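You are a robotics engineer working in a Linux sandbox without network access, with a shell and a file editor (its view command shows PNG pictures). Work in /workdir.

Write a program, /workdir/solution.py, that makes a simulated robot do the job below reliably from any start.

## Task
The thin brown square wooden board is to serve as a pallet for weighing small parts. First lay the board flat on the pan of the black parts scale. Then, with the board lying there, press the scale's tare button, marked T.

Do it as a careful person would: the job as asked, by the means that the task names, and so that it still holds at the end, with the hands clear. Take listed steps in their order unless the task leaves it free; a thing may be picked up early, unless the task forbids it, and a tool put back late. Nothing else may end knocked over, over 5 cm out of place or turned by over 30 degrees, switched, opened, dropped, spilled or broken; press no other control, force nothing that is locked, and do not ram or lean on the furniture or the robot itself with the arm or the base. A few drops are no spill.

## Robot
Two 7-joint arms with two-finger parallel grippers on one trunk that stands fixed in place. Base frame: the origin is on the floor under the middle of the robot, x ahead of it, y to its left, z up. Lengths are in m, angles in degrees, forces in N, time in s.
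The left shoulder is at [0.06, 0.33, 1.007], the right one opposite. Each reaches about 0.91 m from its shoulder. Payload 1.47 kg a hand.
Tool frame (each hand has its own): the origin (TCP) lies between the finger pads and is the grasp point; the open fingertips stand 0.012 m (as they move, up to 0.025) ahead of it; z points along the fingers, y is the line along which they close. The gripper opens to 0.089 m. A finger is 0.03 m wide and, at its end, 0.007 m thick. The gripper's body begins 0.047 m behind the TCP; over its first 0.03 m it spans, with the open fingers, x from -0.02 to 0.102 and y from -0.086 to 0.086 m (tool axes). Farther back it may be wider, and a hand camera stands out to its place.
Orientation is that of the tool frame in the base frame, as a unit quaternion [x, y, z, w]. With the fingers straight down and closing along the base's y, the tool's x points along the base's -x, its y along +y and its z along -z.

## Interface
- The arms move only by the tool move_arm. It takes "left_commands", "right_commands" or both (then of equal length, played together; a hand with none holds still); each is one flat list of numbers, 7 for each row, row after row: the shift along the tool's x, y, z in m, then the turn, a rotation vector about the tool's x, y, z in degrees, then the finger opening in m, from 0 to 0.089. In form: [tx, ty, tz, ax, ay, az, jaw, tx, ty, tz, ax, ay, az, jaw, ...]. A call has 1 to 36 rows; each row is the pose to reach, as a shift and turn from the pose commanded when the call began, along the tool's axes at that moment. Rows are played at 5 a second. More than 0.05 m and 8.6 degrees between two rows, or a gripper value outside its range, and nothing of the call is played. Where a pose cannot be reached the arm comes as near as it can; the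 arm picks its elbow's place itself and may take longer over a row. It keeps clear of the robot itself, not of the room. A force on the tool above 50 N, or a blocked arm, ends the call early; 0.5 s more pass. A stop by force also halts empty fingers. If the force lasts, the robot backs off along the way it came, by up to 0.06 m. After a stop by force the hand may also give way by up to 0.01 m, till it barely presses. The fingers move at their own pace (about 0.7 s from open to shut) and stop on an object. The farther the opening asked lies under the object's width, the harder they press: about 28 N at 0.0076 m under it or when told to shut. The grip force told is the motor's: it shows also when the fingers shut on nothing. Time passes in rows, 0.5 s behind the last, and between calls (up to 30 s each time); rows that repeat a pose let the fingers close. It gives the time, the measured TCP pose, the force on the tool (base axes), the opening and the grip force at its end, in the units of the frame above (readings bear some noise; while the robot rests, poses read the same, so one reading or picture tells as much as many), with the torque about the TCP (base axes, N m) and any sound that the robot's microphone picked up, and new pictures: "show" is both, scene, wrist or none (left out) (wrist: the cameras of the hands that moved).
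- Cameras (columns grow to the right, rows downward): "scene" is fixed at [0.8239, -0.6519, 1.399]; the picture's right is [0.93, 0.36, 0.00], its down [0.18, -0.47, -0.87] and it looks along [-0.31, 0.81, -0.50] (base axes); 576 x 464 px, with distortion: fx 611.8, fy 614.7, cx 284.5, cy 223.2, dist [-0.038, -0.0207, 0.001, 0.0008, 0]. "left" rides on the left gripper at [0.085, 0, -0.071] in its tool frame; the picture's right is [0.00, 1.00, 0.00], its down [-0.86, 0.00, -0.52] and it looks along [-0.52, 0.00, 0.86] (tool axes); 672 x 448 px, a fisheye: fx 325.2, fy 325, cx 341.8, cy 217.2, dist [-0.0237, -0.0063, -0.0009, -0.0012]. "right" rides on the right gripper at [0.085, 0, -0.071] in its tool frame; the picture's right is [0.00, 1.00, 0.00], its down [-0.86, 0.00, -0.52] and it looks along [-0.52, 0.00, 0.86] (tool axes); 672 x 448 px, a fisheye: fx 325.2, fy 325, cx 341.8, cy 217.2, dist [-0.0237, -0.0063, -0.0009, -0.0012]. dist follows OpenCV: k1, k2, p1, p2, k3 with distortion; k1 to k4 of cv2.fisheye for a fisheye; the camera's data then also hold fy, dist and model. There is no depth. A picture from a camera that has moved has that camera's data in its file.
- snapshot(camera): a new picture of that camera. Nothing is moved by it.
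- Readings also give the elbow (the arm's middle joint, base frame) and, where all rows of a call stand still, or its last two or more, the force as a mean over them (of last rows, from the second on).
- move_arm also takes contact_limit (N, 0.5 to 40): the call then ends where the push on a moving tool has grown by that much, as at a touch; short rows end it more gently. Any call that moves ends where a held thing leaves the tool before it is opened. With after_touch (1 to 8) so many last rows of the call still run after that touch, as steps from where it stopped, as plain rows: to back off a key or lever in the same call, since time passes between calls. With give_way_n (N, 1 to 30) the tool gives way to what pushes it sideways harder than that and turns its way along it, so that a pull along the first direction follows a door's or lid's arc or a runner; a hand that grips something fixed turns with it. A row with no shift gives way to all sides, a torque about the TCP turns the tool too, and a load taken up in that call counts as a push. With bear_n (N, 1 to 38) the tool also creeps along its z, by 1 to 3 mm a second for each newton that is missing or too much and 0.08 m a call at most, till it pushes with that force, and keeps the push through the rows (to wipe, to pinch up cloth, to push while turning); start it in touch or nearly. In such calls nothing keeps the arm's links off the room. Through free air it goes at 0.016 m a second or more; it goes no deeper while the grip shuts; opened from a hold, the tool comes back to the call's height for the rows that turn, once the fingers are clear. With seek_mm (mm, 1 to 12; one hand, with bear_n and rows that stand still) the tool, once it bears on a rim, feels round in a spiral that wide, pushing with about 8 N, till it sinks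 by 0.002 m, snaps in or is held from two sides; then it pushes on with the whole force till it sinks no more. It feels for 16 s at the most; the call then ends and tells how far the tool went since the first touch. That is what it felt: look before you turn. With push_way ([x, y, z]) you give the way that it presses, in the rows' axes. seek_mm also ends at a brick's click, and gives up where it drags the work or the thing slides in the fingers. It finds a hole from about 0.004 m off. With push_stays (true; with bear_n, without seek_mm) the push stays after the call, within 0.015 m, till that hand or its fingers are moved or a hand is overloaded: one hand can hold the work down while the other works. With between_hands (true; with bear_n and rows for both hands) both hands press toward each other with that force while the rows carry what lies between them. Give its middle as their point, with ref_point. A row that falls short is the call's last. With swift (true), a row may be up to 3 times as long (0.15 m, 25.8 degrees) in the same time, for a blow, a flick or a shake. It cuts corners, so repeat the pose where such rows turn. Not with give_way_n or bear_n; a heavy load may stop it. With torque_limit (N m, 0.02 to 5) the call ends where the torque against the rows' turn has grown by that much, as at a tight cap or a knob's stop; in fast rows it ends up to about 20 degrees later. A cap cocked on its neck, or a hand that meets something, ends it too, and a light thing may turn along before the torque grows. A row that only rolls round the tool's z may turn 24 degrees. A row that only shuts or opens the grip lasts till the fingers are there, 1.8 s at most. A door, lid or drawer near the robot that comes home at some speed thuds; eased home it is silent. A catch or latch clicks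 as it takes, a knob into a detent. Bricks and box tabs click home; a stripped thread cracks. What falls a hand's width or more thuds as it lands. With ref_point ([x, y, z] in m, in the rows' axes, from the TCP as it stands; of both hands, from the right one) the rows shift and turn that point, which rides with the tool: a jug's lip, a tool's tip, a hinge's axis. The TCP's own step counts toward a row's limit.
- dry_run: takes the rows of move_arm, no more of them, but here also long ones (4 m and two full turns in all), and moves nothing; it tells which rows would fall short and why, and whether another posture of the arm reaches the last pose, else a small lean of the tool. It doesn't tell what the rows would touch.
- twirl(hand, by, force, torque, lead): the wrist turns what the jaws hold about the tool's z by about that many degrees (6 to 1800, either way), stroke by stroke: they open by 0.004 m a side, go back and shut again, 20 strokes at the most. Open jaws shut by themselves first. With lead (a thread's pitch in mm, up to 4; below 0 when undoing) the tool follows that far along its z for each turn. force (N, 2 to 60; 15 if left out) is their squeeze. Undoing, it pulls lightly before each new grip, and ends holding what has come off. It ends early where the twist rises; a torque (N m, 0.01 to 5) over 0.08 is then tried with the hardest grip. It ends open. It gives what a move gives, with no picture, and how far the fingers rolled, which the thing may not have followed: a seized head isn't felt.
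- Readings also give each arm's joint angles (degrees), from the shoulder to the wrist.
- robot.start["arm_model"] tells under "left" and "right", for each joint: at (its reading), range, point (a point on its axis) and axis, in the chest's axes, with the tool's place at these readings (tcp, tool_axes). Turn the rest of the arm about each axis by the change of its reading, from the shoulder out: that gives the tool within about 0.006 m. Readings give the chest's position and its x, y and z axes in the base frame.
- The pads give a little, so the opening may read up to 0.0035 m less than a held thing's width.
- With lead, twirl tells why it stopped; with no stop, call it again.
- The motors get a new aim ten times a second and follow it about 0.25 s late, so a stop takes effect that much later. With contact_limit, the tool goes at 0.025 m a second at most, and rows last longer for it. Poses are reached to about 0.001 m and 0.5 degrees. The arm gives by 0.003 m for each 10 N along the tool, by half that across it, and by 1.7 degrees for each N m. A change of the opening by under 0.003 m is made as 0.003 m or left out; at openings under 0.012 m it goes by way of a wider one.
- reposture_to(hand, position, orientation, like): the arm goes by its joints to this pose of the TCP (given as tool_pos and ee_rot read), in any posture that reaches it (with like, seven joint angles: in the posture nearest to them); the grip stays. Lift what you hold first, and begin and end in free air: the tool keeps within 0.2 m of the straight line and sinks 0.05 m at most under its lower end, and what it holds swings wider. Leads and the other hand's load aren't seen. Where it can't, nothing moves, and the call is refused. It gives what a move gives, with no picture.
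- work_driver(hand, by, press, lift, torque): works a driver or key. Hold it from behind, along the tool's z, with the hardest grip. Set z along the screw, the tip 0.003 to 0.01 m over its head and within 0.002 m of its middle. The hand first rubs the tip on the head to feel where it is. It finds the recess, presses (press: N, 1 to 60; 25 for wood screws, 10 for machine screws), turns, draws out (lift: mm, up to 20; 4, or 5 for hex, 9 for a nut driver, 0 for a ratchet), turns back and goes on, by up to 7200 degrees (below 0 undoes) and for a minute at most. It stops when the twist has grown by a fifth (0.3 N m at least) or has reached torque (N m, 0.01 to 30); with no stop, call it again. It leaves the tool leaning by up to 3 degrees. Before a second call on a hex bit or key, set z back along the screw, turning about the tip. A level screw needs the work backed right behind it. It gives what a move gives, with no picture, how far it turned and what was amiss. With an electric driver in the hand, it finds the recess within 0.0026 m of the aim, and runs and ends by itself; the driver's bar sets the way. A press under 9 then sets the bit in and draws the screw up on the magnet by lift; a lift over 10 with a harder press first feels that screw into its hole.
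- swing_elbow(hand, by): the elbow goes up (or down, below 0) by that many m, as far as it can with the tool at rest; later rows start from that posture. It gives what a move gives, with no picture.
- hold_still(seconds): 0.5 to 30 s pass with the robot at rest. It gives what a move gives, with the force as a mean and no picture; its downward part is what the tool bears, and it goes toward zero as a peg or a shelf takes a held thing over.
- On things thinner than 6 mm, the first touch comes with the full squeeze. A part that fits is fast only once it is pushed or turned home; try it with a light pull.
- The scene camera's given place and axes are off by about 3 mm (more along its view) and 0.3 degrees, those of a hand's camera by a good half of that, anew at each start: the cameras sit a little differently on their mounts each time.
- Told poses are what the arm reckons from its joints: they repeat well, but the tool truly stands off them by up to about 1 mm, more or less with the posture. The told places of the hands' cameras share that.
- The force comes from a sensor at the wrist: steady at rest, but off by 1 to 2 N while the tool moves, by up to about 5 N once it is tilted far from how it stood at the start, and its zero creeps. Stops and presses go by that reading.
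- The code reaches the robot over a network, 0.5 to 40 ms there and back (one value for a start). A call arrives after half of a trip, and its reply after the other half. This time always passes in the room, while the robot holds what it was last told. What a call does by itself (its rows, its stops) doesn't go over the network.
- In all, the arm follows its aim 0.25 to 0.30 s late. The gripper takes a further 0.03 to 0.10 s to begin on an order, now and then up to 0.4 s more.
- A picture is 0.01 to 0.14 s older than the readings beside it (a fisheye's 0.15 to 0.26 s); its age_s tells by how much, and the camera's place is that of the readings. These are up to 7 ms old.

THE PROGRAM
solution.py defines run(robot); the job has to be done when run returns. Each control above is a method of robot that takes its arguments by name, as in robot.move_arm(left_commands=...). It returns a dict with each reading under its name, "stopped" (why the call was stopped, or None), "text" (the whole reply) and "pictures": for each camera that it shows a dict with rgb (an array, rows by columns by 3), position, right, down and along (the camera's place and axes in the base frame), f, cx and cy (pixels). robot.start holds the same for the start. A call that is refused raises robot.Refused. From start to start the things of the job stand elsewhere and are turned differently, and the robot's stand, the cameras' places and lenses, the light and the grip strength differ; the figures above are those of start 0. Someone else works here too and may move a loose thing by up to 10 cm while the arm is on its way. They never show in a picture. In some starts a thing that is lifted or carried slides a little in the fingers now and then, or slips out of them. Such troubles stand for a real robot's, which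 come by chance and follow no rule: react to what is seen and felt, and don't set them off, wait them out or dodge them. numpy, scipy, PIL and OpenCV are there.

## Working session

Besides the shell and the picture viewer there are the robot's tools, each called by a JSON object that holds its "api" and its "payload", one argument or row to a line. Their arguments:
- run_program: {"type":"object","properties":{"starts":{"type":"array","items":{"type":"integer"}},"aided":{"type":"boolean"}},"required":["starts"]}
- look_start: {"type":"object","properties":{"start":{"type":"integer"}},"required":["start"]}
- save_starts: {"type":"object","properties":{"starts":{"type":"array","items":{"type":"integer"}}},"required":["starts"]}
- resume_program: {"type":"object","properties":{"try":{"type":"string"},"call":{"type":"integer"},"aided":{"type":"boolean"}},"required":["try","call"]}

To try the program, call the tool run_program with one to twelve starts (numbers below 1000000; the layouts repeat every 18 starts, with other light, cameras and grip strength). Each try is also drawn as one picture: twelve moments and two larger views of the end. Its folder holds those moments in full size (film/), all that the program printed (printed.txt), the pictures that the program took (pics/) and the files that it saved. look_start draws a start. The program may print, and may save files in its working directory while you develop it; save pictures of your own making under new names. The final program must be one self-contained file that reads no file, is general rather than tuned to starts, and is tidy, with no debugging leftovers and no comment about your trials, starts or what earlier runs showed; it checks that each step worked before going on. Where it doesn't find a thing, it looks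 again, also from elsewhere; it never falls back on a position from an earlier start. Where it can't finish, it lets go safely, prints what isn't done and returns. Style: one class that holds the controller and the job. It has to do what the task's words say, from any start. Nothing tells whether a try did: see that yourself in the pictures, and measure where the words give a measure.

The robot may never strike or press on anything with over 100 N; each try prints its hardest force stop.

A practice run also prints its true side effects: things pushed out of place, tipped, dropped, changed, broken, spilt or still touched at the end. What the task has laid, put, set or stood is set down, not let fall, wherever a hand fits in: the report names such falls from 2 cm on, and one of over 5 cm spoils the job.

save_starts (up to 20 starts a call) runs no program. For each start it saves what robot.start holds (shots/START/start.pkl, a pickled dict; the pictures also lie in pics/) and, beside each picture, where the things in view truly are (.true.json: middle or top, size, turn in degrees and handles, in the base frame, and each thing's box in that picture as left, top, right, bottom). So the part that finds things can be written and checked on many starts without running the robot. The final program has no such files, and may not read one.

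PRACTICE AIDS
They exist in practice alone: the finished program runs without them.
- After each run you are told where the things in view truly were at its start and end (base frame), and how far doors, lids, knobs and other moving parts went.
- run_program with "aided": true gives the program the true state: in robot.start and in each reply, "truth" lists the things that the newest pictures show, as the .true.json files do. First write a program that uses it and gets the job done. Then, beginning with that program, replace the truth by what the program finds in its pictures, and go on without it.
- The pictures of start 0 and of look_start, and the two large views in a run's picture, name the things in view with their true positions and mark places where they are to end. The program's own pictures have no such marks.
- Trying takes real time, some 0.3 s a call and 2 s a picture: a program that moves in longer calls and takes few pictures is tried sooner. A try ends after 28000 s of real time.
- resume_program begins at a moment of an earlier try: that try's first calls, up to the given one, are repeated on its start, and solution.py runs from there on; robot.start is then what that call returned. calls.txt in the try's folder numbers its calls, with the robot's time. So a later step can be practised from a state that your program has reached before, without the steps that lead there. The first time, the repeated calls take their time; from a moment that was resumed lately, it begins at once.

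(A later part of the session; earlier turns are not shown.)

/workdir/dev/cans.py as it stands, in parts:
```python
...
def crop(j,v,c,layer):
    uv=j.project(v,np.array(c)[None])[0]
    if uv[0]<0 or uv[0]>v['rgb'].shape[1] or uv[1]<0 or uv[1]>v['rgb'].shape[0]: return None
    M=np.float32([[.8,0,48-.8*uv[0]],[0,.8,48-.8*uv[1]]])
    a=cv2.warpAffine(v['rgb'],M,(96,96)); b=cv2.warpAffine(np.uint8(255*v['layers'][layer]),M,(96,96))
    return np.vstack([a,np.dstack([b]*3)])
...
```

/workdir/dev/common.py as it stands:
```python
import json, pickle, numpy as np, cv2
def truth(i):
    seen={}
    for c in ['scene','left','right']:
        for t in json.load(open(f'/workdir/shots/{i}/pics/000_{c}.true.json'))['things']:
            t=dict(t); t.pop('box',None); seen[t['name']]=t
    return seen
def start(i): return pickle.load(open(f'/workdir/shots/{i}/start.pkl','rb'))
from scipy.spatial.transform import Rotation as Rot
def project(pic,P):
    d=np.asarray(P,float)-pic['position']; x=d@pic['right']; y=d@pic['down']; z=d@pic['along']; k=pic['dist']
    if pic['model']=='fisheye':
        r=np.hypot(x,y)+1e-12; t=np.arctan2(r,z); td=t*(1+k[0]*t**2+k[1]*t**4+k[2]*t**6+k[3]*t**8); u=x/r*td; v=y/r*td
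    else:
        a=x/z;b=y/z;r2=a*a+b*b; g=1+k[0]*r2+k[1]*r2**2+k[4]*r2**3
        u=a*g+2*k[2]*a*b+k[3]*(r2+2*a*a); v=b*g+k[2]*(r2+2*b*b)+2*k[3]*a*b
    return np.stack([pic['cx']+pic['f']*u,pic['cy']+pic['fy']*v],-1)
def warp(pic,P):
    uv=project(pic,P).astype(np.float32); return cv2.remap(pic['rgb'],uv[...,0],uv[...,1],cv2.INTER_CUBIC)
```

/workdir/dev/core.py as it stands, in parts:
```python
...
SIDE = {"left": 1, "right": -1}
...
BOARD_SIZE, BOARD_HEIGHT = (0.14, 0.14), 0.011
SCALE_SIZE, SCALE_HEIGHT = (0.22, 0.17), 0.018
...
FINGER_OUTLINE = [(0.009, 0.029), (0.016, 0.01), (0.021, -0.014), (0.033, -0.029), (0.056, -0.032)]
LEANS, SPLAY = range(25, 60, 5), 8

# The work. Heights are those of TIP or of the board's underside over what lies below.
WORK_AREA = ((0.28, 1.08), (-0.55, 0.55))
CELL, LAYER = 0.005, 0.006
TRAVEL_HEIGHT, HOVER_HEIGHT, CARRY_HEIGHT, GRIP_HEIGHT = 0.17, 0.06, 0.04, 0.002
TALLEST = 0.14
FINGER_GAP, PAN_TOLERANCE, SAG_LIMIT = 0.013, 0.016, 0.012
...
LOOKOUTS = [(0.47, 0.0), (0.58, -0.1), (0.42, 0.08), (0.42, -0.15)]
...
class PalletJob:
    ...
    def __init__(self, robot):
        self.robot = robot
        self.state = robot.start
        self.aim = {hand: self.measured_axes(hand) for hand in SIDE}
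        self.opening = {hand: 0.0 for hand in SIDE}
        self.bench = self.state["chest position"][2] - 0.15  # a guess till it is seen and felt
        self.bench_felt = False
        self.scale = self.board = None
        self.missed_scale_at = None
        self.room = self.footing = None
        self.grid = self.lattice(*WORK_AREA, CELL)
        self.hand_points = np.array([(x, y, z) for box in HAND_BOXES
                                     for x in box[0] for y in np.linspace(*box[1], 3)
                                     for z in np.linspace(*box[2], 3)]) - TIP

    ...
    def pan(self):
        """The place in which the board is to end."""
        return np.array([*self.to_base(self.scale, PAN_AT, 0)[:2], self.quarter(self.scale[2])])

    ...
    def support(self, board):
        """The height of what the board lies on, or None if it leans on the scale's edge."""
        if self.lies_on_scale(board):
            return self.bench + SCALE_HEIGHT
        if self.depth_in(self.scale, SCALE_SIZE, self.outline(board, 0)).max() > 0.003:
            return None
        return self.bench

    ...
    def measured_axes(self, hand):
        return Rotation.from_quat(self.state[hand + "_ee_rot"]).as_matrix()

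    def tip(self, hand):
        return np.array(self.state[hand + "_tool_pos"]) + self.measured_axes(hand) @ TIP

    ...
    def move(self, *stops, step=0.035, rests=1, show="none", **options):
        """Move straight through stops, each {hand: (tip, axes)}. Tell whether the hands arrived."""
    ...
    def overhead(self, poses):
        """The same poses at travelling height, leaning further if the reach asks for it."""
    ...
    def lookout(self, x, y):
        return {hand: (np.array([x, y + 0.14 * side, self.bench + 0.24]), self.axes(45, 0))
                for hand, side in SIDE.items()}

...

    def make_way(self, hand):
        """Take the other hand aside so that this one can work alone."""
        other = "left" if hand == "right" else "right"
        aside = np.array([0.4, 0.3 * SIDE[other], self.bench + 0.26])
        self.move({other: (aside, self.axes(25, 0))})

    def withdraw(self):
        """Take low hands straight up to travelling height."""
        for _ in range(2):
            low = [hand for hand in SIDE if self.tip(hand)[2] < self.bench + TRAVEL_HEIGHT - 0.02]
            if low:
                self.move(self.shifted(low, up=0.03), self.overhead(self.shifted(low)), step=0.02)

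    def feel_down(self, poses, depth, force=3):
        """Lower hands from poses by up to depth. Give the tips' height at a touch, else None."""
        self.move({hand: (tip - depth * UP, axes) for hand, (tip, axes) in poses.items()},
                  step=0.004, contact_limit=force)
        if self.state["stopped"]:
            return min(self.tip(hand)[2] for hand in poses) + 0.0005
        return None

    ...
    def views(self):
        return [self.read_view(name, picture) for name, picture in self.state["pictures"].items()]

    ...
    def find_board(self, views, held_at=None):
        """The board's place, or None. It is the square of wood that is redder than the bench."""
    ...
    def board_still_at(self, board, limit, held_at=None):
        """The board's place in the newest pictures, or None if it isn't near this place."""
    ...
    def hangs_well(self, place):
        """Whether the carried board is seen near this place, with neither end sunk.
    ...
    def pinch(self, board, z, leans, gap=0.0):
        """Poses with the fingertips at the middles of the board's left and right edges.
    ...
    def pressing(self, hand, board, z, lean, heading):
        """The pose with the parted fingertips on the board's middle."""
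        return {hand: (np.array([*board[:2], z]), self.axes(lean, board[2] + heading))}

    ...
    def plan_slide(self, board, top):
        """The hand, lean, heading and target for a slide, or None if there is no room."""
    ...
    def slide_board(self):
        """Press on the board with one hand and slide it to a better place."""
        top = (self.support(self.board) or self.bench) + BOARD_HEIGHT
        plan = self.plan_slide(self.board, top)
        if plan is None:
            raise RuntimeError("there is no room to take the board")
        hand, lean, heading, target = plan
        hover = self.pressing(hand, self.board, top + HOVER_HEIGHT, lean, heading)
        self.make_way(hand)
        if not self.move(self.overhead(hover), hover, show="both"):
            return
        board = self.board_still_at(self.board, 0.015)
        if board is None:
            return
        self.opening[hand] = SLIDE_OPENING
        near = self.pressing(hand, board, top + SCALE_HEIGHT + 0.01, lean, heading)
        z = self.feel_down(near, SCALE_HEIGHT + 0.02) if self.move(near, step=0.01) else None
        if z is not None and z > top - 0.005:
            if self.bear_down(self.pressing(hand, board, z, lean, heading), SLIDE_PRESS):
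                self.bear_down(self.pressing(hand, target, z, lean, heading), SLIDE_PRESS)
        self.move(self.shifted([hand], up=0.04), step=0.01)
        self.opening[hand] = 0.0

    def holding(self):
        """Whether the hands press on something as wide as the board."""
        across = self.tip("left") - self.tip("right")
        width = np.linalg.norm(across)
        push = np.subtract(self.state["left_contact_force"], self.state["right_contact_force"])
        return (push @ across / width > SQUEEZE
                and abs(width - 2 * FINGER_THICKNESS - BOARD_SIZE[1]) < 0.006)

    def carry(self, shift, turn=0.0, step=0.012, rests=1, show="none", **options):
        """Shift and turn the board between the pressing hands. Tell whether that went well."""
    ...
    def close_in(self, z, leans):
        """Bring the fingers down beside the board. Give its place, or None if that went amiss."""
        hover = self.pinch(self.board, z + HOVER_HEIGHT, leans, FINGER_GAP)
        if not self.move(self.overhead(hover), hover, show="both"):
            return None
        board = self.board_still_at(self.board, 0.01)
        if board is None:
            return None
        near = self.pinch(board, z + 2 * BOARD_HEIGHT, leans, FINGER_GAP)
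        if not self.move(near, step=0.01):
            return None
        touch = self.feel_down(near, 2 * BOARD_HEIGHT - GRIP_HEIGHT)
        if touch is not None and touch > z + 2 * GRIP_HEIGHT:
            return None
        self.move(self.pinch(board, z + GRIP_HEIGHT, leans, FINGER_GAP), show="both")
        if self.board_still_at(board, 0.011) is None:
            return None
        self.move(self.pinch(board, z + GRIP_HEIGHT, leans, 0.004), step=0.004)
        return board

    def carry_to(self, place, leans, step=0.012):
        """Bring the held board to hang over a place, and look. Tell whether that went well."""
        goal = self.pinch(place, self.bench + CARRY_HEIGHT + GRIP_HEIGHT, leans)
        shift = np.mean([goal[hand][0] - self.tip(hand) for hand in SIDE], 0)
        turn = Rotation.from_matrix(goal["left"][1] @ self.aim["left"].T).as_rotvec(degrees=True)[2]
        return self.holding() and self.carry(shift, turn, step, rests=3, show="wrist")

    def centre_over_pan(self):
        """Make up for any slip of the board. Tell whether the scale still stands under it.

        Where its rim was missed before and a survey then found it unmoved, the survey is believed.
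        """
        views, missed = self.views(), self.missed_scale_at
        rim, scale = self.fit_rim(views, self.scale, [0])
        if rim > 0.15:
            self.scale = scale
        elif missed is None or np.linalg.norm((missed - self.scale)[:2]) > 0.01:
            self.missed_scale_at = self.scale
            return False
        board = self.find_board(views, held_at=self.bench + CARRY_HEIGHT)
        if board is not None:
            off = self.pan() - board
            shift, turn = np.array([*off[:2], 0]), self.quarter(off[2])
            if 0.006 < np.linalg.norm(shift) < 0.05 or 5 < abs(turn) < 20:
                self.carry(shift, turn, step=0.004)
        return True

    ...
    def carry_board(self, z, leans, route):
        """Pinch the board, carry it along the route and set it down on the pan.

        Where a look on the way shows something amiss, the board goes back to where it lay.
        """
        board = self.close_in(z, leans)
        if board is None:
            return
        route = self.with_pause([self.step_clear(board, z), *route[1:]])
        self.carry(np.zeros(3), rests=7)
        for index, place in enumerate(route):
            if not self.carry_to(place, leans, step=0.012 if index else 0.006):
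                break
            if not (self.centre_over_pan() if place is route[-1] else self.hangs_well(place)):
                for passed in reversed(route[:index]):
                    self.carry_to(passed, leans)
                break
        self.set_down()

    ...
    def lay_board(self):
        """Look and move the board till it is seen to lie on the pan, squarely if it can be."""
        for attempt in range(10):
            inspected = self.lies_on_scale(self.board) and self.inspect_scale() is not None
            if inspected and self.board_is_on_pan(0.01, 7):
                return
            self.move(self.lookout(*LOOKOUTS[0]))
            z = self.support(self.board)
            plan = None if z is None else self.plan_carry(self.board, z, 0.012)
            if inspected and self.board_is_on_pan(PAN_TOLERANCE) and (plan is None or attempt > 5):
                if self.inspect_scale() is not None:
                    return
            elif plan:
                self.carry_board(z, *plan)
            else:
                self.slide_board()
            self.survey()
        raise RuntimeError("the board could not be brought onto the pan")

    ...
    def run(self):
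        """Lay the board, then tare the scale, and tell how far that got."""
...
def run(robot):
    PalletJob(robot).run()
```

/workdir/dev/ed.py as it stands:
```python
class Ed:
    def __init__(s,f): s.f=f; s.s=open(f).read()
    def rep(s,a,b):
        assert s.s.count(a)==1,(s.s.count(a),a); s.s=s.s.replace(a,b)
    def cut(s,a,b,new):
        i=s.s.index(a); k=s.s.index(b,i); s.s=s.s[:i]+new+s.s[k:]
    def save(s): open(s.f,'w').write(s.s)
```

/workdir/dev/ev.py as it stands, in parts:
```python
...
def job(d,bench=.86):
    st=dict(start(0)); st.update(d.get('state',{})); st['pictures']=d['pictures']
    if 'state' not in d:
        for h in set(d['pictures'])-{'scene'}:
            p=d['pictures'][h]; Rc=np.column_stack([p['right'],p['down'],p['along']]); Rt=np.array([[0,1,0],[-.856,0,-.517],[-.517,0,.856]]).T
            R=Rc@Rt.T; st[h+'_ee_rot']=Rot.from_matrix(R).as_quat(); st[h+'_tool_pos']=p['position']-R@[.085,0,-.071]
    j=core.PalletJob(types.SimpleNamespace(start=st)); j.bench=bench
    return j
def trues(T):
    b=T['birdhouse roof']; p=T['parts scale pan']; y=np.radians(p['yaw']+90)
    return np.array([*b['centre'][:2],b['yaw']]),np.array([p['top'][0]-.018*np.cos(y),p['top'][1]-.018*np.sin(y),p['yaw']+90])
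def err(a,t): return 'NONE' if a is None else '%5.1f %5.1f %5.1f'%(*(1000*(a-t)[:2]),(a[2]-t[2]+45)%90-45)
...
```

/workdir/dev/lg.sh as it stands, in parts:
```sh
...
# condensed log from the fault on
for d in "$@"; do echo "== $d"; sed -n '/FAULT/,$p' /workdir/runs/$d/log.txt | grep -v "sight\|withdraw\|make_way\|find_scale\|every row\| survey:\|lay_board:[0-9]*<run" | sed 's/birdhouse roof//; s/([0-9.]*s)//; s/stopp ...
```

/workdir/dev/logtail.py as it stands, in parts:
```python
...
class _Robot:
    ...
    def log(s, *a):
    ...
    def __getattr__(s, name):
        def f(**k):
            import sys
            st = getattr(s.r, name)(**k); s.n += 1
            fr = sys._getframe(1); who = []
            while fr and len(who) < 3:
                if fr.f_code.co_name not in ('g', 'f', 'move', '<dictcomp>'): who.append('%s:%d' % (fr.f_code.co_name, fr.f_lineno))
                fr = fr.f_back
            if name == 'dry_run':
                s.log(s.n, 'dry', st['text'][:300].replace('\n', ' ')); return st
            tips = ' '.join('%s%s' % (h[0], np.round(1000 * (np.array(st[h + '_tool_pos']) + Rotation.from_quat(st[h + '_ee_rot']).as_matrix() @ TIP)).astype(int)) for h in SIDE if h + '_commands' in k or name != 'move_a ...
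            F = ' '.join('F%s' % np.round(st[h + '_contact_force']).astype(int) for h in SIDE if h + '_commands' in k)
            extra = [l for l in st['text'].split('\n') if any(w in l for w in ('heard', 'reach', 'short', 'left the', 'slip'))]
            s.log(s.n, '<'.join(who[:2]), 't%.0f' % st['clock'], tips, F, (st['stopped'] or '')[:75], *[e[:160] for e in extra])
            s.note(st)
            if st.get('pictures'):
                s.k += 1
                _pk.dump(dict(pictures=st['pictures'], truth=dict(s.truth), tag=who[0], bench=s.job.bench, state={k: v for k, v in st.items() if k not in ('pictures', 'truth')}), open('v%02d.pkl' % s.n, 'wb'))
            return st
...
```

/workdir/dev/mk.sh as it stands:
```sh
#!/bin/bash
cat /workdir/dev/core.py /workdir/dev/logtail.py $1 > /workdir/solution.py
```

{"api": "resume_program", "payload": {
  "try": "018_start223",
  "call": 8,
  "aided": true
}}

```text
start 223: the program ran to its end; ended at 94 s after 30 calls; force stops 0; side effects: none; picture: runs/019_start223/film.png
truly, at the start (base frame, m): birdhouse roof middle [0.594, 0.025, 0.865], turned 22.0 degrees; parts scale pan top [0.848, 0.08, 0.878], turned -90.0 degrees; parts scale tare button middle [0.744, 0.025, 0.879], slid to -0.0 (shut 0.0, open 0.002); wax tin middle [0.59, -0.26, 0.873], turned -90.0 degrees; enamel can middle [0.65, 0.24, 0.921], turned -90.0 degrees
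truly, at the end (base frame, m): birdhouse roof middle [0.594, 0.025, 0.865], turned 22.0 degrees; parts scale pan top [0.848, 0.08, 0.878], turned -90.0 degrees; parts scale tare button middle [0.744, 0.025, 0.879], slid to -0.0 (shut 0.0, open 0.002); enamel can middle [0.65, 0.24, 0.921], turned -90.0 degrees; wax tin middle [0.59, -0.26, 0.873], turned -90.0 degrees
truly, parts that move: parts scale tare button slides from 0 (shut) to 2 (open) mm: -0 at the start, -0 to -0 on the way, -0 at the end; paint mixer door turns from 0 (shut) to 105 (open) degrees: 0 at the start, 0 to 0 on the way, 0 at the end; paint mixer timer turns from 0 (shut) to 270 (open) degrees: 0 at the start, 0 to 0 on the way, 0 at the end; knobs drawer slides from 0 (shut) to 408 (open) mm: 0 at the start, 0 to 0 on the way, 0 at the end; shims drawer slides from 0 (shut) to 408 (open) mm: 0 at the start, 0 to 0 on the way, 0 at the end; bits drawer slides from 0 (shut) to 408 (open) mm: 0 at the start, 0 to 0 on the way, 0 at the end; seeds drawer slides from 0 (shut) to 408 (open) mm: -0 at the start, -0 to -0 on the way, -0 at the end; 16 mm bearing drawer slides from 0 (shut) to 115 (open) mm: 0 at the start, 0 to 0 on the way, 0 at the end
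 120, 22, 14, -19] [0.08, 0.32, 1.3] [0.12, -0.3, 1.3]
 hover [26, 2, 1, 128, -36, 29, 75] [22, 13, 10, 122, 59, -1, -53] [0.11, 0.3, 1.3] [0.16, -0.28, 1.28]
 low [26, 6, 0, 130, -43, 24, 82] [9, 20, 26, 116, 84, -7, -82] [0.13, 0.29, 1.29] [0.2, -0.28, 1.26]
 route True [26, 3, 1, 128, -39, 27, 77] [19, 15, 14, 120, 67, -3, -62] [0.12, 0.3, 1.3] [0.18, -0.28, 1.28]
 route True [11, 45, 12, 70, -17, 35, 26] [42, 43, -28, 88, 41, 10, -13] [0.3, 0.27, 1.18] [0.25, -0.19, 1.19]
 route True [2, 52, 15, 58, -13, 40, 14] [42, 63, -36, 55, 34, 25, 8] [0.32, 0.3, 1.14] [0.29, -0.17, 1.1]
 back [9, -36, 19, 140, -15, 35, 38] [158, 49, -137, 139, 26, 37, 8] [-0.08, 0.33, 1.27] [-0.11, -0.22, 1.23]
swung -0.04 [-17, -46, 40, 140, 19, 35, 13] [145, 59, -131, 137, 44, 45, -5] [-0.11, 0.24, 1.24] [-0.11, -0.17, 1.19]
 over [-51, -24, 72, 119, 11, 41, 38] [100, 10, -76, 118, 45, 18, -34] [0.03, 0.22, 1.28] [0.1, -0.26, 1.29]
 hover [-66, -22, 92, 130, 10, 23, 42] [76, 20, -49, 118, 84, 14, -68] [0.06, 0.21, 1.28] [0.13, -0.21, 1.27]
 low [-76, -23, 104, 132, 12, 17, 42] [72, 25, -45, 117, 99, 15, -81] [0.08, 0.19, 1.27] [0.14, -0.19, 1.26]
 route True [-70, -22, 96, 131, 11, 21, 42] [73, 21, -46, 118, 89, 13, -73] [0.07, 0.2, 1.28] [0.14, -0.21, 1.27]
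 route True [-140, -49, 148, 69, 32, 38, 2] [58, 53, -53, 84, 73, 24, -29] [0.27, 0.19, 1.16] [0.23, -0.14, 1.16]
 route True [-152, -56, 146, 56, 40, 45, -8] [49, 71, -57, 52, 62, 33, -2] [0.31, 0.23, 1.13] [0.28, -0.14, 1.08]
 back [-108, 38, 152, 135, -60, 57, 69] [143, 61, -130, 137, 47, 47, -7] [0.04, 0.48, 1.27] [-0.11, -0.16, 1.18]
swung -0.08 [-69, 60, 137, 133, -81, 88, 78] [130, 75, -130, 134, 63, 62, -17] [0.18, 0.54, 1.19] [-0.09, -0.09, 1.11]
 over [-51, 51, 110, 113, -77, 83, 90] [102, 47, -98, 113, 87, 51, -53] [0.24, 0.47, 1.2] [0.07, -0.11, 1.21]
 hover [-50, 56, 100, 123, -88, 75, 99] [98, 51, -85, 119, 104, 44, -66] [0.25, 0.48, 1.18] [0.08, -0.1, 1.19]
 low [-49, 57, 94, 125, -92, 71, 102] [95, 53, -80, 120, 110, 43, -71] [0.26, 0.48, 1.17] [0.09, -0.09, 1.18]
 route True [-50, 56, 98, 124, -89, 74, 100] [97, 52, -83, 119, 106, 44, -68] [0.26, 0.48, 1.18] [0.08, -0.09, 1.18]
 route True [-18, 73, 83, 65, -89, 65, 48] [66, 70, -76, 84, 95, 40, -31] [0.34, 0.37, 1.09] [0.22, -0.1, 1.1]
 route True [-19, 77, 84, 52, -86, 64, 33] [53, 79, -77, 52, 83, 42, -5] [0.35, 0.37, 1.07] [0.28, -0.13, 1.05]
 back [-75, 56, 138, 133, -78, 82, 77] [131, 74, -129, 135, 62, 60, -16] [0.15, 0.53, 1.2] [-0.09, -0.1, 1.12]
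```

```bash
cd /workdir/dev && cat > e5.py <<'E'
def MAIN(j):
    j.bench=.86; j.bench_felt=True
    def J(t): print(t,*[np.round(j.state[h+'_joint angles']).astype(int).tolist() for h in SIDE],np.round(j.state['right_elbow'],2).tolist())
    J('lookout')
    z=j.bench
    def tour(yaw,leans,at):
        b=np.array([*at,yaw]); out=[]
        hover=j.pinch(b,z+HOVER_HEIGHT,leans,FINGER_GAP)
        for p,st in((j.overhead(hover),.035),(hover,.035),(j.pinch(b,z+.035,leans,FINGER_GAP),.01),(j.pinch(np.array([.78,0,0]),z+.05,leans,.012),.02),(j.pinch(np.array([.848,.08,0]),z+.05,leans,.012),.02)):
            ok=j.move(p,step=st); out.append((ok,*np.round(j.state['right_joint angles'][4:6]).astype(int).tolist()))
        j.withdraw(); j.move(j.lookout(*LOOKOUTS[0])); print(yaw,out); J(' back')
    def unflip():
        h='right'
        j.state=j.robot.reposture_to(hand=h,position=list(j.state[h+'_tool_pos']),orientation=list(j.state[h+'_ee_rot']),like=[85,-42,-35,136,-68,68,72])
        J('unflip %s'%j.state['clock'])
    for yaw,at in((22,(.59,0)),(44,(.59,-.03)),(10,(.59,0)),(-30,(.59,-.05))):
        unflip(); tour(yaw,dict(left=30,right=45),at)
E
./mk.sh e5.py
```

```text
(no output)
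```

{"api": "resume_program", "payload": {
  "try": "018_start223",
  "call": 27,
  "aided": true
}}

```text
start 223: the program ran to its end; ended at 137 s after 32 calls; force stops 0; side effects: none; picture: runs/020_start223/film.png
truly, at the start (base frame, m): birdhouse roof middle [0.594, 0.025, 0.865], turned 22.0 degrees; parts scale pan top [0.848, 0.08, 0.878], turned -90.0 degrees; parts scale tare button middle [0.744, 0.025, 0.879], slid to -0.0 (shut 0.0, open 0.002); wax tin middle [0.59, -0.26, 0.873], turned -90.0 degrees; enamel can middle [0.65, 0.24, 0.921], turned -90.0 degrees
truly, at the end (base frame, m): birdhouse roof middle [0.786, -0.007, 0.883], turned -4.0 degrees; parts scale pan top [0.848, 0.08, 0.878], turned -90.0 degrees; parts scale tare button middle [0.744, 0.025, 0.879], slid to -0.0 (shut 0.0, open 0.002); enamel can middle [0.65, 0.24, 0.921], turned -90.0 degrees; wax tin middle [0.59, -0.26, 0.873], turned -90.0 degrees
truly, parts that move: parts scale tare button slides from 0 (shut) to 2 (open) mm: -0 at the start, -0 to 0.2 on the way, -0 at the end; knobs drawer slides from 0 (shut) to 408 (open) mm: 0 at the start, 0 to 0 on the way, 0 at the end; shims drawer slides from 0 (shut) to 408 (open) mm: 0 at the start, 0 to 0 on the way, 0 at the end; paint mixer timer turns from 0 (shut) to 270 (open) degrees: 0 at the start, 0 to 0 on the way, 0 at the end; seeds drawer slides from 0 (shut) to 408 (open) mm: -0 at the start, -0 to -0 on the way, -0 at the end; 22 mm bearing drawer slides from 0 (shut) to 115 (open) mm: 0 at the start, 0 to 0 on the way, 0 at the end; 19 mm bearing drawer slides from 0 (shut) to 115 (open) mm: 0 at the start, 0 to 0 on the way, 0 at the end; 16 mm bearing drawer slides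 from 0 (shut) to 115 (open) mm: 0 at the start, 0 to 0 on the way, 0 at the end
lookout [16, -34, 14, 139, -22, 37, 44] [-13, -13, 48, 105, 158, -48, -133] [0.04, -0.28, 1.3]
unflip 70.6 [16, -34, 14, 139, -22, 37, 44] [81, -41, -33, 134, -64, 63, 72] [0.06, -0.49, 1.26]
22 [(np.True_, -62, 28), (np.True_, -83, 12), (np.True_, -92, 10), (np.True_, -87, 32), (np.True_, -96, 49)]
 back [-5, -40, 31, 140, 2, 34, 25] [105, -55, -42, 133, -78, 82, 78] [0.15, -0.53, 1.21]
unflip 87.1 [-6, -40, 31, 140, 2, 34, 25] [81, -42, -32, 135, -64, 62, 72] [0.06, -0.49, 1.26]
44 [(np.True_, -56, 42), (np.True_, -66, 29), (np.True_, -68, 26), (np.True_, -91, 34), (np.True_, -95, 48)]
 back [-108, 38, 152, 135, -58, 57, 68] [100, -52, -41, 134, -75, 77, 77] [0.13, -0.53, 1.22]
unflip 104.6 [-108, 38, 152, 135, -58, 57, 68] [81, -42, -33, 135, -65, 62, 72] [0.06, -0.5, 1.26]
10 [(np.True_, -63, 25), (np.True_, -92, 11), (np.True_, -102, 14), (np.True_, -87, 32), (np.True_, -95, 47)]
 back [-108, 38, 152, 135, -58, 57, 68] [98, -51, -40, 134, -74, 75, 76] [0.12, -0.53, 1.22]
unflip 120.9 [-108, 38, 152, 135, -58, 57, 68] [81, -42, -33, 136, -65, 62, 72] [0.06, -0.5, 1.25]
-30 [(np.True_, -63, 54), (np.True_, -71, 38), (np.True_, -73, 35), (np.True_, -32, 6), (np.True_, -26, 22)]
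 back [-13, -44, 37, 139, 13, 35, 17] [32, -34, 1, 139, -36, 39, 54] [-0.04, -0.39, 1.28]
```

```bash
cd /workdir/dev && python3 - <<'E'
from ed import Ed
e=Ed('core.py')
e.rep('''LEANS, SPLAY = range(25, 60, 5), 8
''','''LEANS, SPLAY = range(25, 60, 5), 8

# The arm. A wrist that comes straight may flip over and lose reach; an elbow held out prevents it.
LEAST_WRIST_BEND = 5
ELBOW_OUT = [105, -55, -42, 133, -78, 82, 78]
''')
e.rep('''        self.opening = {hand: 0.0 for hand in SIDE}
''','''        self.opening = {hand: 0.0 for hand in SIDE}
        self.cramped = set()
''')
e.rep('''    def make_way(self, hand):''','''    def note_cramps(self):
        """Note the arms whose wrist is almost straight or flipped. Tell whether that is news."""
        now = {hand for hand in SIDE if self.state[hand + "_joint angles"][5] < LEAST_WRIST_BEND}
        news = bool(now - self.cramped)
        self.cramped |= now
        return news

    def ease_arms(self):
        """With the hands in free air, put out the elbows of the arms that have been cramped."""
        self.note_cramps()
        for hand in sorted(self.cramped):
            with contextlib.suppress(self.robot.Refused):
                self.state = self.robot.reposture_to(
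                    hand=hand, position=list(self.state[hand + "_tool_pos"]),
                    orientation=list(self.state[hand + "_ee_rot"]), like=ELBOW_OUT)
                self.aim[hand] = self.measured_axes(hand)

    def make_way(self, hand):''')
e.rep('''        if self.board_still_at(board, 0.011) is None:''','''        if self.note_cramps() or self.board_still_at(board, 0.011) is None:''')
e.cut("    def carry_to(self","    def centre_over_pan",'''    def carry_to(self, place, leans, step=0.012):
        """Bring the held board to hang over a place, and look. Tell whether it got there."""
        def way_left():
            return np.mean([goal[hand][0] - self.tip(hand) for hand in SIDE], 0)

        goal = self.pinch(place, self.bench + CARRY_HEIGHT + GRIP_HEIGHT, leans)
        turn = Rotation.from_matrix(goal["left"][1] @ self.aim["left"].T).as_rotvec(degrees=True)[2]
        return (self.holding() and self.carry(way_left(), turn, step, rests=3, show="wrist")
                and np.linalg.norm(way_left()) < 0.01)

''')
e.rep('''            if not self.carry_to(place, leans, step=0.012 if index else 0.006):
                break
            if not (self.centre_over_pan() if place is route[-1] else self.hangs_well(place)):
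''','''            fine = (self.carry_to(place, leans, step=0.012 if index else 0.006)
                    and (self.centre_over_pan() if place is route[-1] else self.hangs_well(place)))
            if not fine:
''')
e.rep("        Where a look on the way shows something amiss, the board goes back to where it lay.","        Where something goes amiss on the way, the board is taken back to where it lay.")
e.rep('''        for attempt in range(10):
''','''        for attempt in range(10):
            self.ease_arms()
''')
e.save()
e=Ed('logtail.py')
e.rep("            extra = [","            F += ' j6 %s' % [round(st[h + '_joint angles'][5]) for h in SIDE]\n            extra = [")
e.save()
E
cat > e5.py <<'E'
def MAIN(j):
    j.bench=.86; j.bench_felt=True; j.scale=np.array([.83,.08,0])
    j.get_ready=j.feel_bench=lambda:None
    j.robot.log('FAULT resume'); j.run()
E
./mk.sh e5.py
```

```text
(no output)
```

{"api": "resume_program", "payload": {
  "try": "018_start223",
  "call": 27,
  "aided": true
}}

```text
start 223: the program ran to its end; ended at 79 s after 24 calls; force stops 0; side effects: none; picture: runs/021_start223/film.png
truly, at the start (base frame, m): birdhouse roof middle [0.594, 0.025, 0.865], turned 22.0 degrees; parts scale pan top [0.848, 0.08, 0.878], turned -90.0 degrees; parts scale tare button middle [0.744, 0.025, 0.879], slid to -0.0 (shut 0.0, open 0.002); wax tin middle [0.59, -0.26, 0.873], turned -90.0 degrees; enamel can middle [0.65, 0.24, 0.921], turned -90.0 degrees
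truly, at the end (base frame, m): birdhouse roof middle [0.786, -0.007, 0.883], turned -3.0 degrees; parts scale pan top [0.848, 0.08, 0.878], turned -90.0 degrees; enamel can middle [0.65, 0.24, 0.921], turned -90.0 degrees; wax tin middle [0.59, -0.26, 0.873], turned -90.0 degrees
truly, parts that move: parts scale tare button slides from 0 (shut) to 2 (open) mm: -0 at the start, -0 to -0 on the way, -0 at the end
Not done: laying the board on the pan and taring the scale (there is no room to take the board).
```

```bash
cd /workdir && sed 's/birdhouse roof//; s/np.float64//g; s/  */ /g' runs/021_start223/log.txt | cut -c1-200 | head -40; cat dev/maps.py | head -40
```

```text
FAULT resume
1 survey:489<run:916 t66 l[ 469 140 1100] r[ 470 -140 1100] F[0 0 0] F[0 0 0] j6 [37, -48] 
 find_scale None (1.1s)
 find_covered_scale [0.832 0.079 1. ] (0.4s)
 find_board [ 0.793 -0.002 -13.5 ] err [7.4 4.6] -10.5 (0.3s)
2 ease_arms:237<lay_board:837 t74 l[ 469 140 1100] r[ 470 -140 1099] j6 [37, 84] 
3 lay_board:841<run:919 t75 l[ 470 139 1100] r[ 470 -140 1100] F[1 0 0] F[0 0 0] j6 [37, 84] 
4 dry every row is in reach
5 dry every row is in reach
6 dry every row is in reach
7 dry every row is in reach
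8 dry every row is in reach
9 dry every row is in reach
10 dry every row is in reach
11 dry every row is in reach
12 dry every row is in reach
13 dry every row is in reach
14 dry every row is in reach
15 dry every row is in reach
16 dry every row is in reach
17 dry every row is in reach
18 dry every row is in reach
19 dry every row is in reach
20 dry every row is in reach
21 dry every row is in reach
22 dry every row is in reach
23 dry every row is in reach
24 dry every row is in reach
 plan_slide None (4.0s)
from ev import *
out=[]
for f in sys.argv[1:]:
    d=pickle.load(open(f,'rb')); j=job(d,.86); v=j.views()
    j.scale=j.find_scale(v); j.map_bench(v)
    H=(j.room<0).sum(0)*5; im=cv2.applyColorMap(np.uint8(np.clip(H*1.7,0,255)),cv2.COLORMAP_JET); im[j.footing<0]=0
    for n,t in d['truth'].items():
        if n in('enamel can','wax tin'): cv2.circle(im,tuple(int(round(c)) for c in ((np.array(t['centre'][:2])-j.grid[0,0])/.005)[::-1]),int(t['size'][0]*100),(255,255,255),1)
        if n=='birdhouse roof': cv2.polylines(im,[np.int32(((j.to_base(np.array([*t['centre'][:2],t['yaw']]),np.array([(1,1),(1,-1),(-1,-1),(-1,1)])*.07,0)[:,:2]-j.grid[0,0])/.005)[:,::-1].round())],True,(255,255,255),1)
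    im=im[::-1,::-1].copy(); cv2.putText(im,f.split('/')[-2][4:],(2,158),0,.4,(255,255,255)); out.append(im)
while len(out)%min(5,len(sys.argv)-1): out.append(out[0]*0)
cv2.imwrite('t.png',np.vstack([np.hstack(out[k:k+5]) for k in range(0,len(out),5)]))
```

```bash
cd /workdir/dev && python3 - <<'E'
from ed import Ed
e=Ed('core.py')
e.rep('''        top = (self.support(self.board) or self.bench) + BOARD_HEIGHT
        plan = self.plan_slide(self.board, top)
''','''        support = self.support(self.board)
        top = (support or self.bench + SCALE_HEIGHT / 2) + BOARD_HEIGHT
        plan = self.plan_slide(self.board, top)
''')
e.rep('''        near = self.pressing(hand, board, top + SCALE_HEIGHT + 0.01, lean, heading)
        z = self.feel_down(near, SCALE_HEIGHT + 0.02) if self.move(near, step=0.01) else None
        if z is not None and z > top - 0.005:
''','''        near = self.pressing(hand, board, top + SCALE_HEIGHT, lean, heading)
        z = self.feel_down(near, 2 * SCALE_HEIGHT) if self.move(near, step=0.01) else None
        if z is not None and z > (support or self.bench) + BOARD_HEIGHT / 2:
''')
e.save()
E
cat > lean.py <<'E'
from ev import *
from multiprocessing import Pool
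def one(f):
    d=pickle.load(open(f,'rb'))
    if not str(d['tag']).startswith(('survey:','slide_board')) or 'birdhouse roof' not in d['truth']: return
    j=job(d); T=d['truth']
    b=np.array([*T['birdhouse roof']['centre'][:2],T['birdhouse roof']['yaw']])
    if 'parts scale pan' not in T: return
    b,s=trues(T); j.scale=s
    if j.support(b)==j.bench or np.hypot(*(b-j.pan())[:2])<.02: return
    v=j.views(); R=[]
    for n in('search','fit_edges'):
        def w(f):
            def g(*a,**k): r=f(*a,**k); x=r[0] if isinstance(r,list) else r; R.append('%.2f[%s]'%(x[0],err(x[1],b))); return r
            return g
        setattr(j,n,w(getattr(j,n)))
    j.find_board(v)
    return '%s %s tilt %d %s'%(f[8:-4],d['tag'][:6],T['birdhouse roof']['tilt'],' '.join(R))
if __name__=='__main__':
    with Pool(2) as p:
        for r in p.imap(one,[f for q in sys.argv[1:] for f in sorted(glob.glob('../runs/%s*/v*.pkl'%q))]):
            if r: print(r)
E
python3 lean.py 013 014 018 021; python3 -c "
from PIL import Image
a=[Image.open('../runs/018_start223/pics/032_%s.png'%h).convert('RGB').crop(c).resize((600,450),Image.LANCZOS) for h,c in(('left',(250,0,490,180)),('right',(100,0,340,180)))]
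o=Image.new('RGB',(1200,450)); o.paste(a[0],(0,0)); o.paste(a[1],(600,0)); o.save('t.png')"
```

```text
013_start50/v25 survey tilt 13 0.82[ 10.0   6.0   6.0] 0.86[ 10.1   0.0   1.5] 0.86[ 10.1   0.0   1.0]
013_start50/v26 survey tilt 13 0.79[  5.0   6.0   1.0] 0.90[  2.0  -2.0   1.0] 0.91[  2.0  -2.0   1.5]
013_start50/v27 survey tilt 13 0.78[ 15.0   1.0   1.0] 0.89[  9.9  -0.9  -0.5] 0.82[ 13.9  -1.0  -1.0]
013_start50/v28 survey tilt 13 0.65[ 10.0   6.0   6.0] 0.69[ 12.1   0.0   1.5] 0.69[ 11.1   0.0   1.5]
013_start52/v25 survey tilt 1 0.82[  6.0  -1.0   0.0] 1.35[  2.0  -4.0   1.5] 1.34[  2.0  -4.0   1.0]
013_start52/v26 survey tilt 1 0.92[  6.0  -1.0   0.0] 1.60[  0.2  -1.4   0.0] 1.60[  0.2  -1.4   0.0]
013_start53/v25 survey tilt 10 0.73[  2.0   1.0  -1.0] 0.74[  6.0   6.0  -1.0] 0.74[  6.0   6.0  -1.0]
013_start53/v29 slide_ tilt 10 0.82[  3.0  23.0  -5.0] 0.87[  0.4   9.2  -6.5] 0.98[  1.2   7.1  -5.5]
014_start39/v35 survey tilt 0 0.67[  5.0   1.0   5.0] 0.98[  0.9  -1.9  -1.0] 0.98[  1.9  -1.9   0.0]
014_start39/v42 survey tilt 0 0.67[  5.0   1.0   5.0] 1.03[  1.0  -1.0   0.5] 1.03[  1.0  -1.0   0.5]
014_start50/v25 survey tilt 12 0.82[  5.0  -2.0   4.0] 0.75[  8.0  -1.0  -0.5] 0.75[  8.0  -1.0   0.0]
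014_start50/v29 slide_ tilt 12 0.79[  0.0  -2.0   4.0] 1.00[ -1.0  -2.1   2.5] 1.00[ -1.0  -2.1   2.5]
014_start51/v44 survey tilt 0 0.77[ 18.0   2.0   0.0] 0.98[  4.0   3.0   0.0] 1.06[  1.0   3.0   0.5]
014_start51/v45 survey tilt 0 0.72[ 13.0   7.0   5.0] 1.03[  1.0   2.9   0.5] 1.01[  1.0   2.9   0.0]
014_start51/v46 survey tilt 0 0.76[ 18.0   2.0   5.0] 1.10[  4.0   2.9   0.5] 1.10[  1.0   2.9   0.5]
014_start51/v47 survey tilt 0 0.68[ 18.0   7.0   0.0] 0.89[  4.1   3.6   1.5] 0.92[  2.1   3.6   1.5]
018_start223/v26 survey tilt 14 0.74[ 14.0   2.0 -12.0] 0.63[ 12.4   7.6 -12.0] 0.68[  7.3   7.8 -11.0]
021_start223/v01 survey tilt 14 0.73[ 14.0   2.0 -12.0] 0.61[ 13.9  10.2 -10.5] 0.66[  7.4   4.6 -10.5]
```

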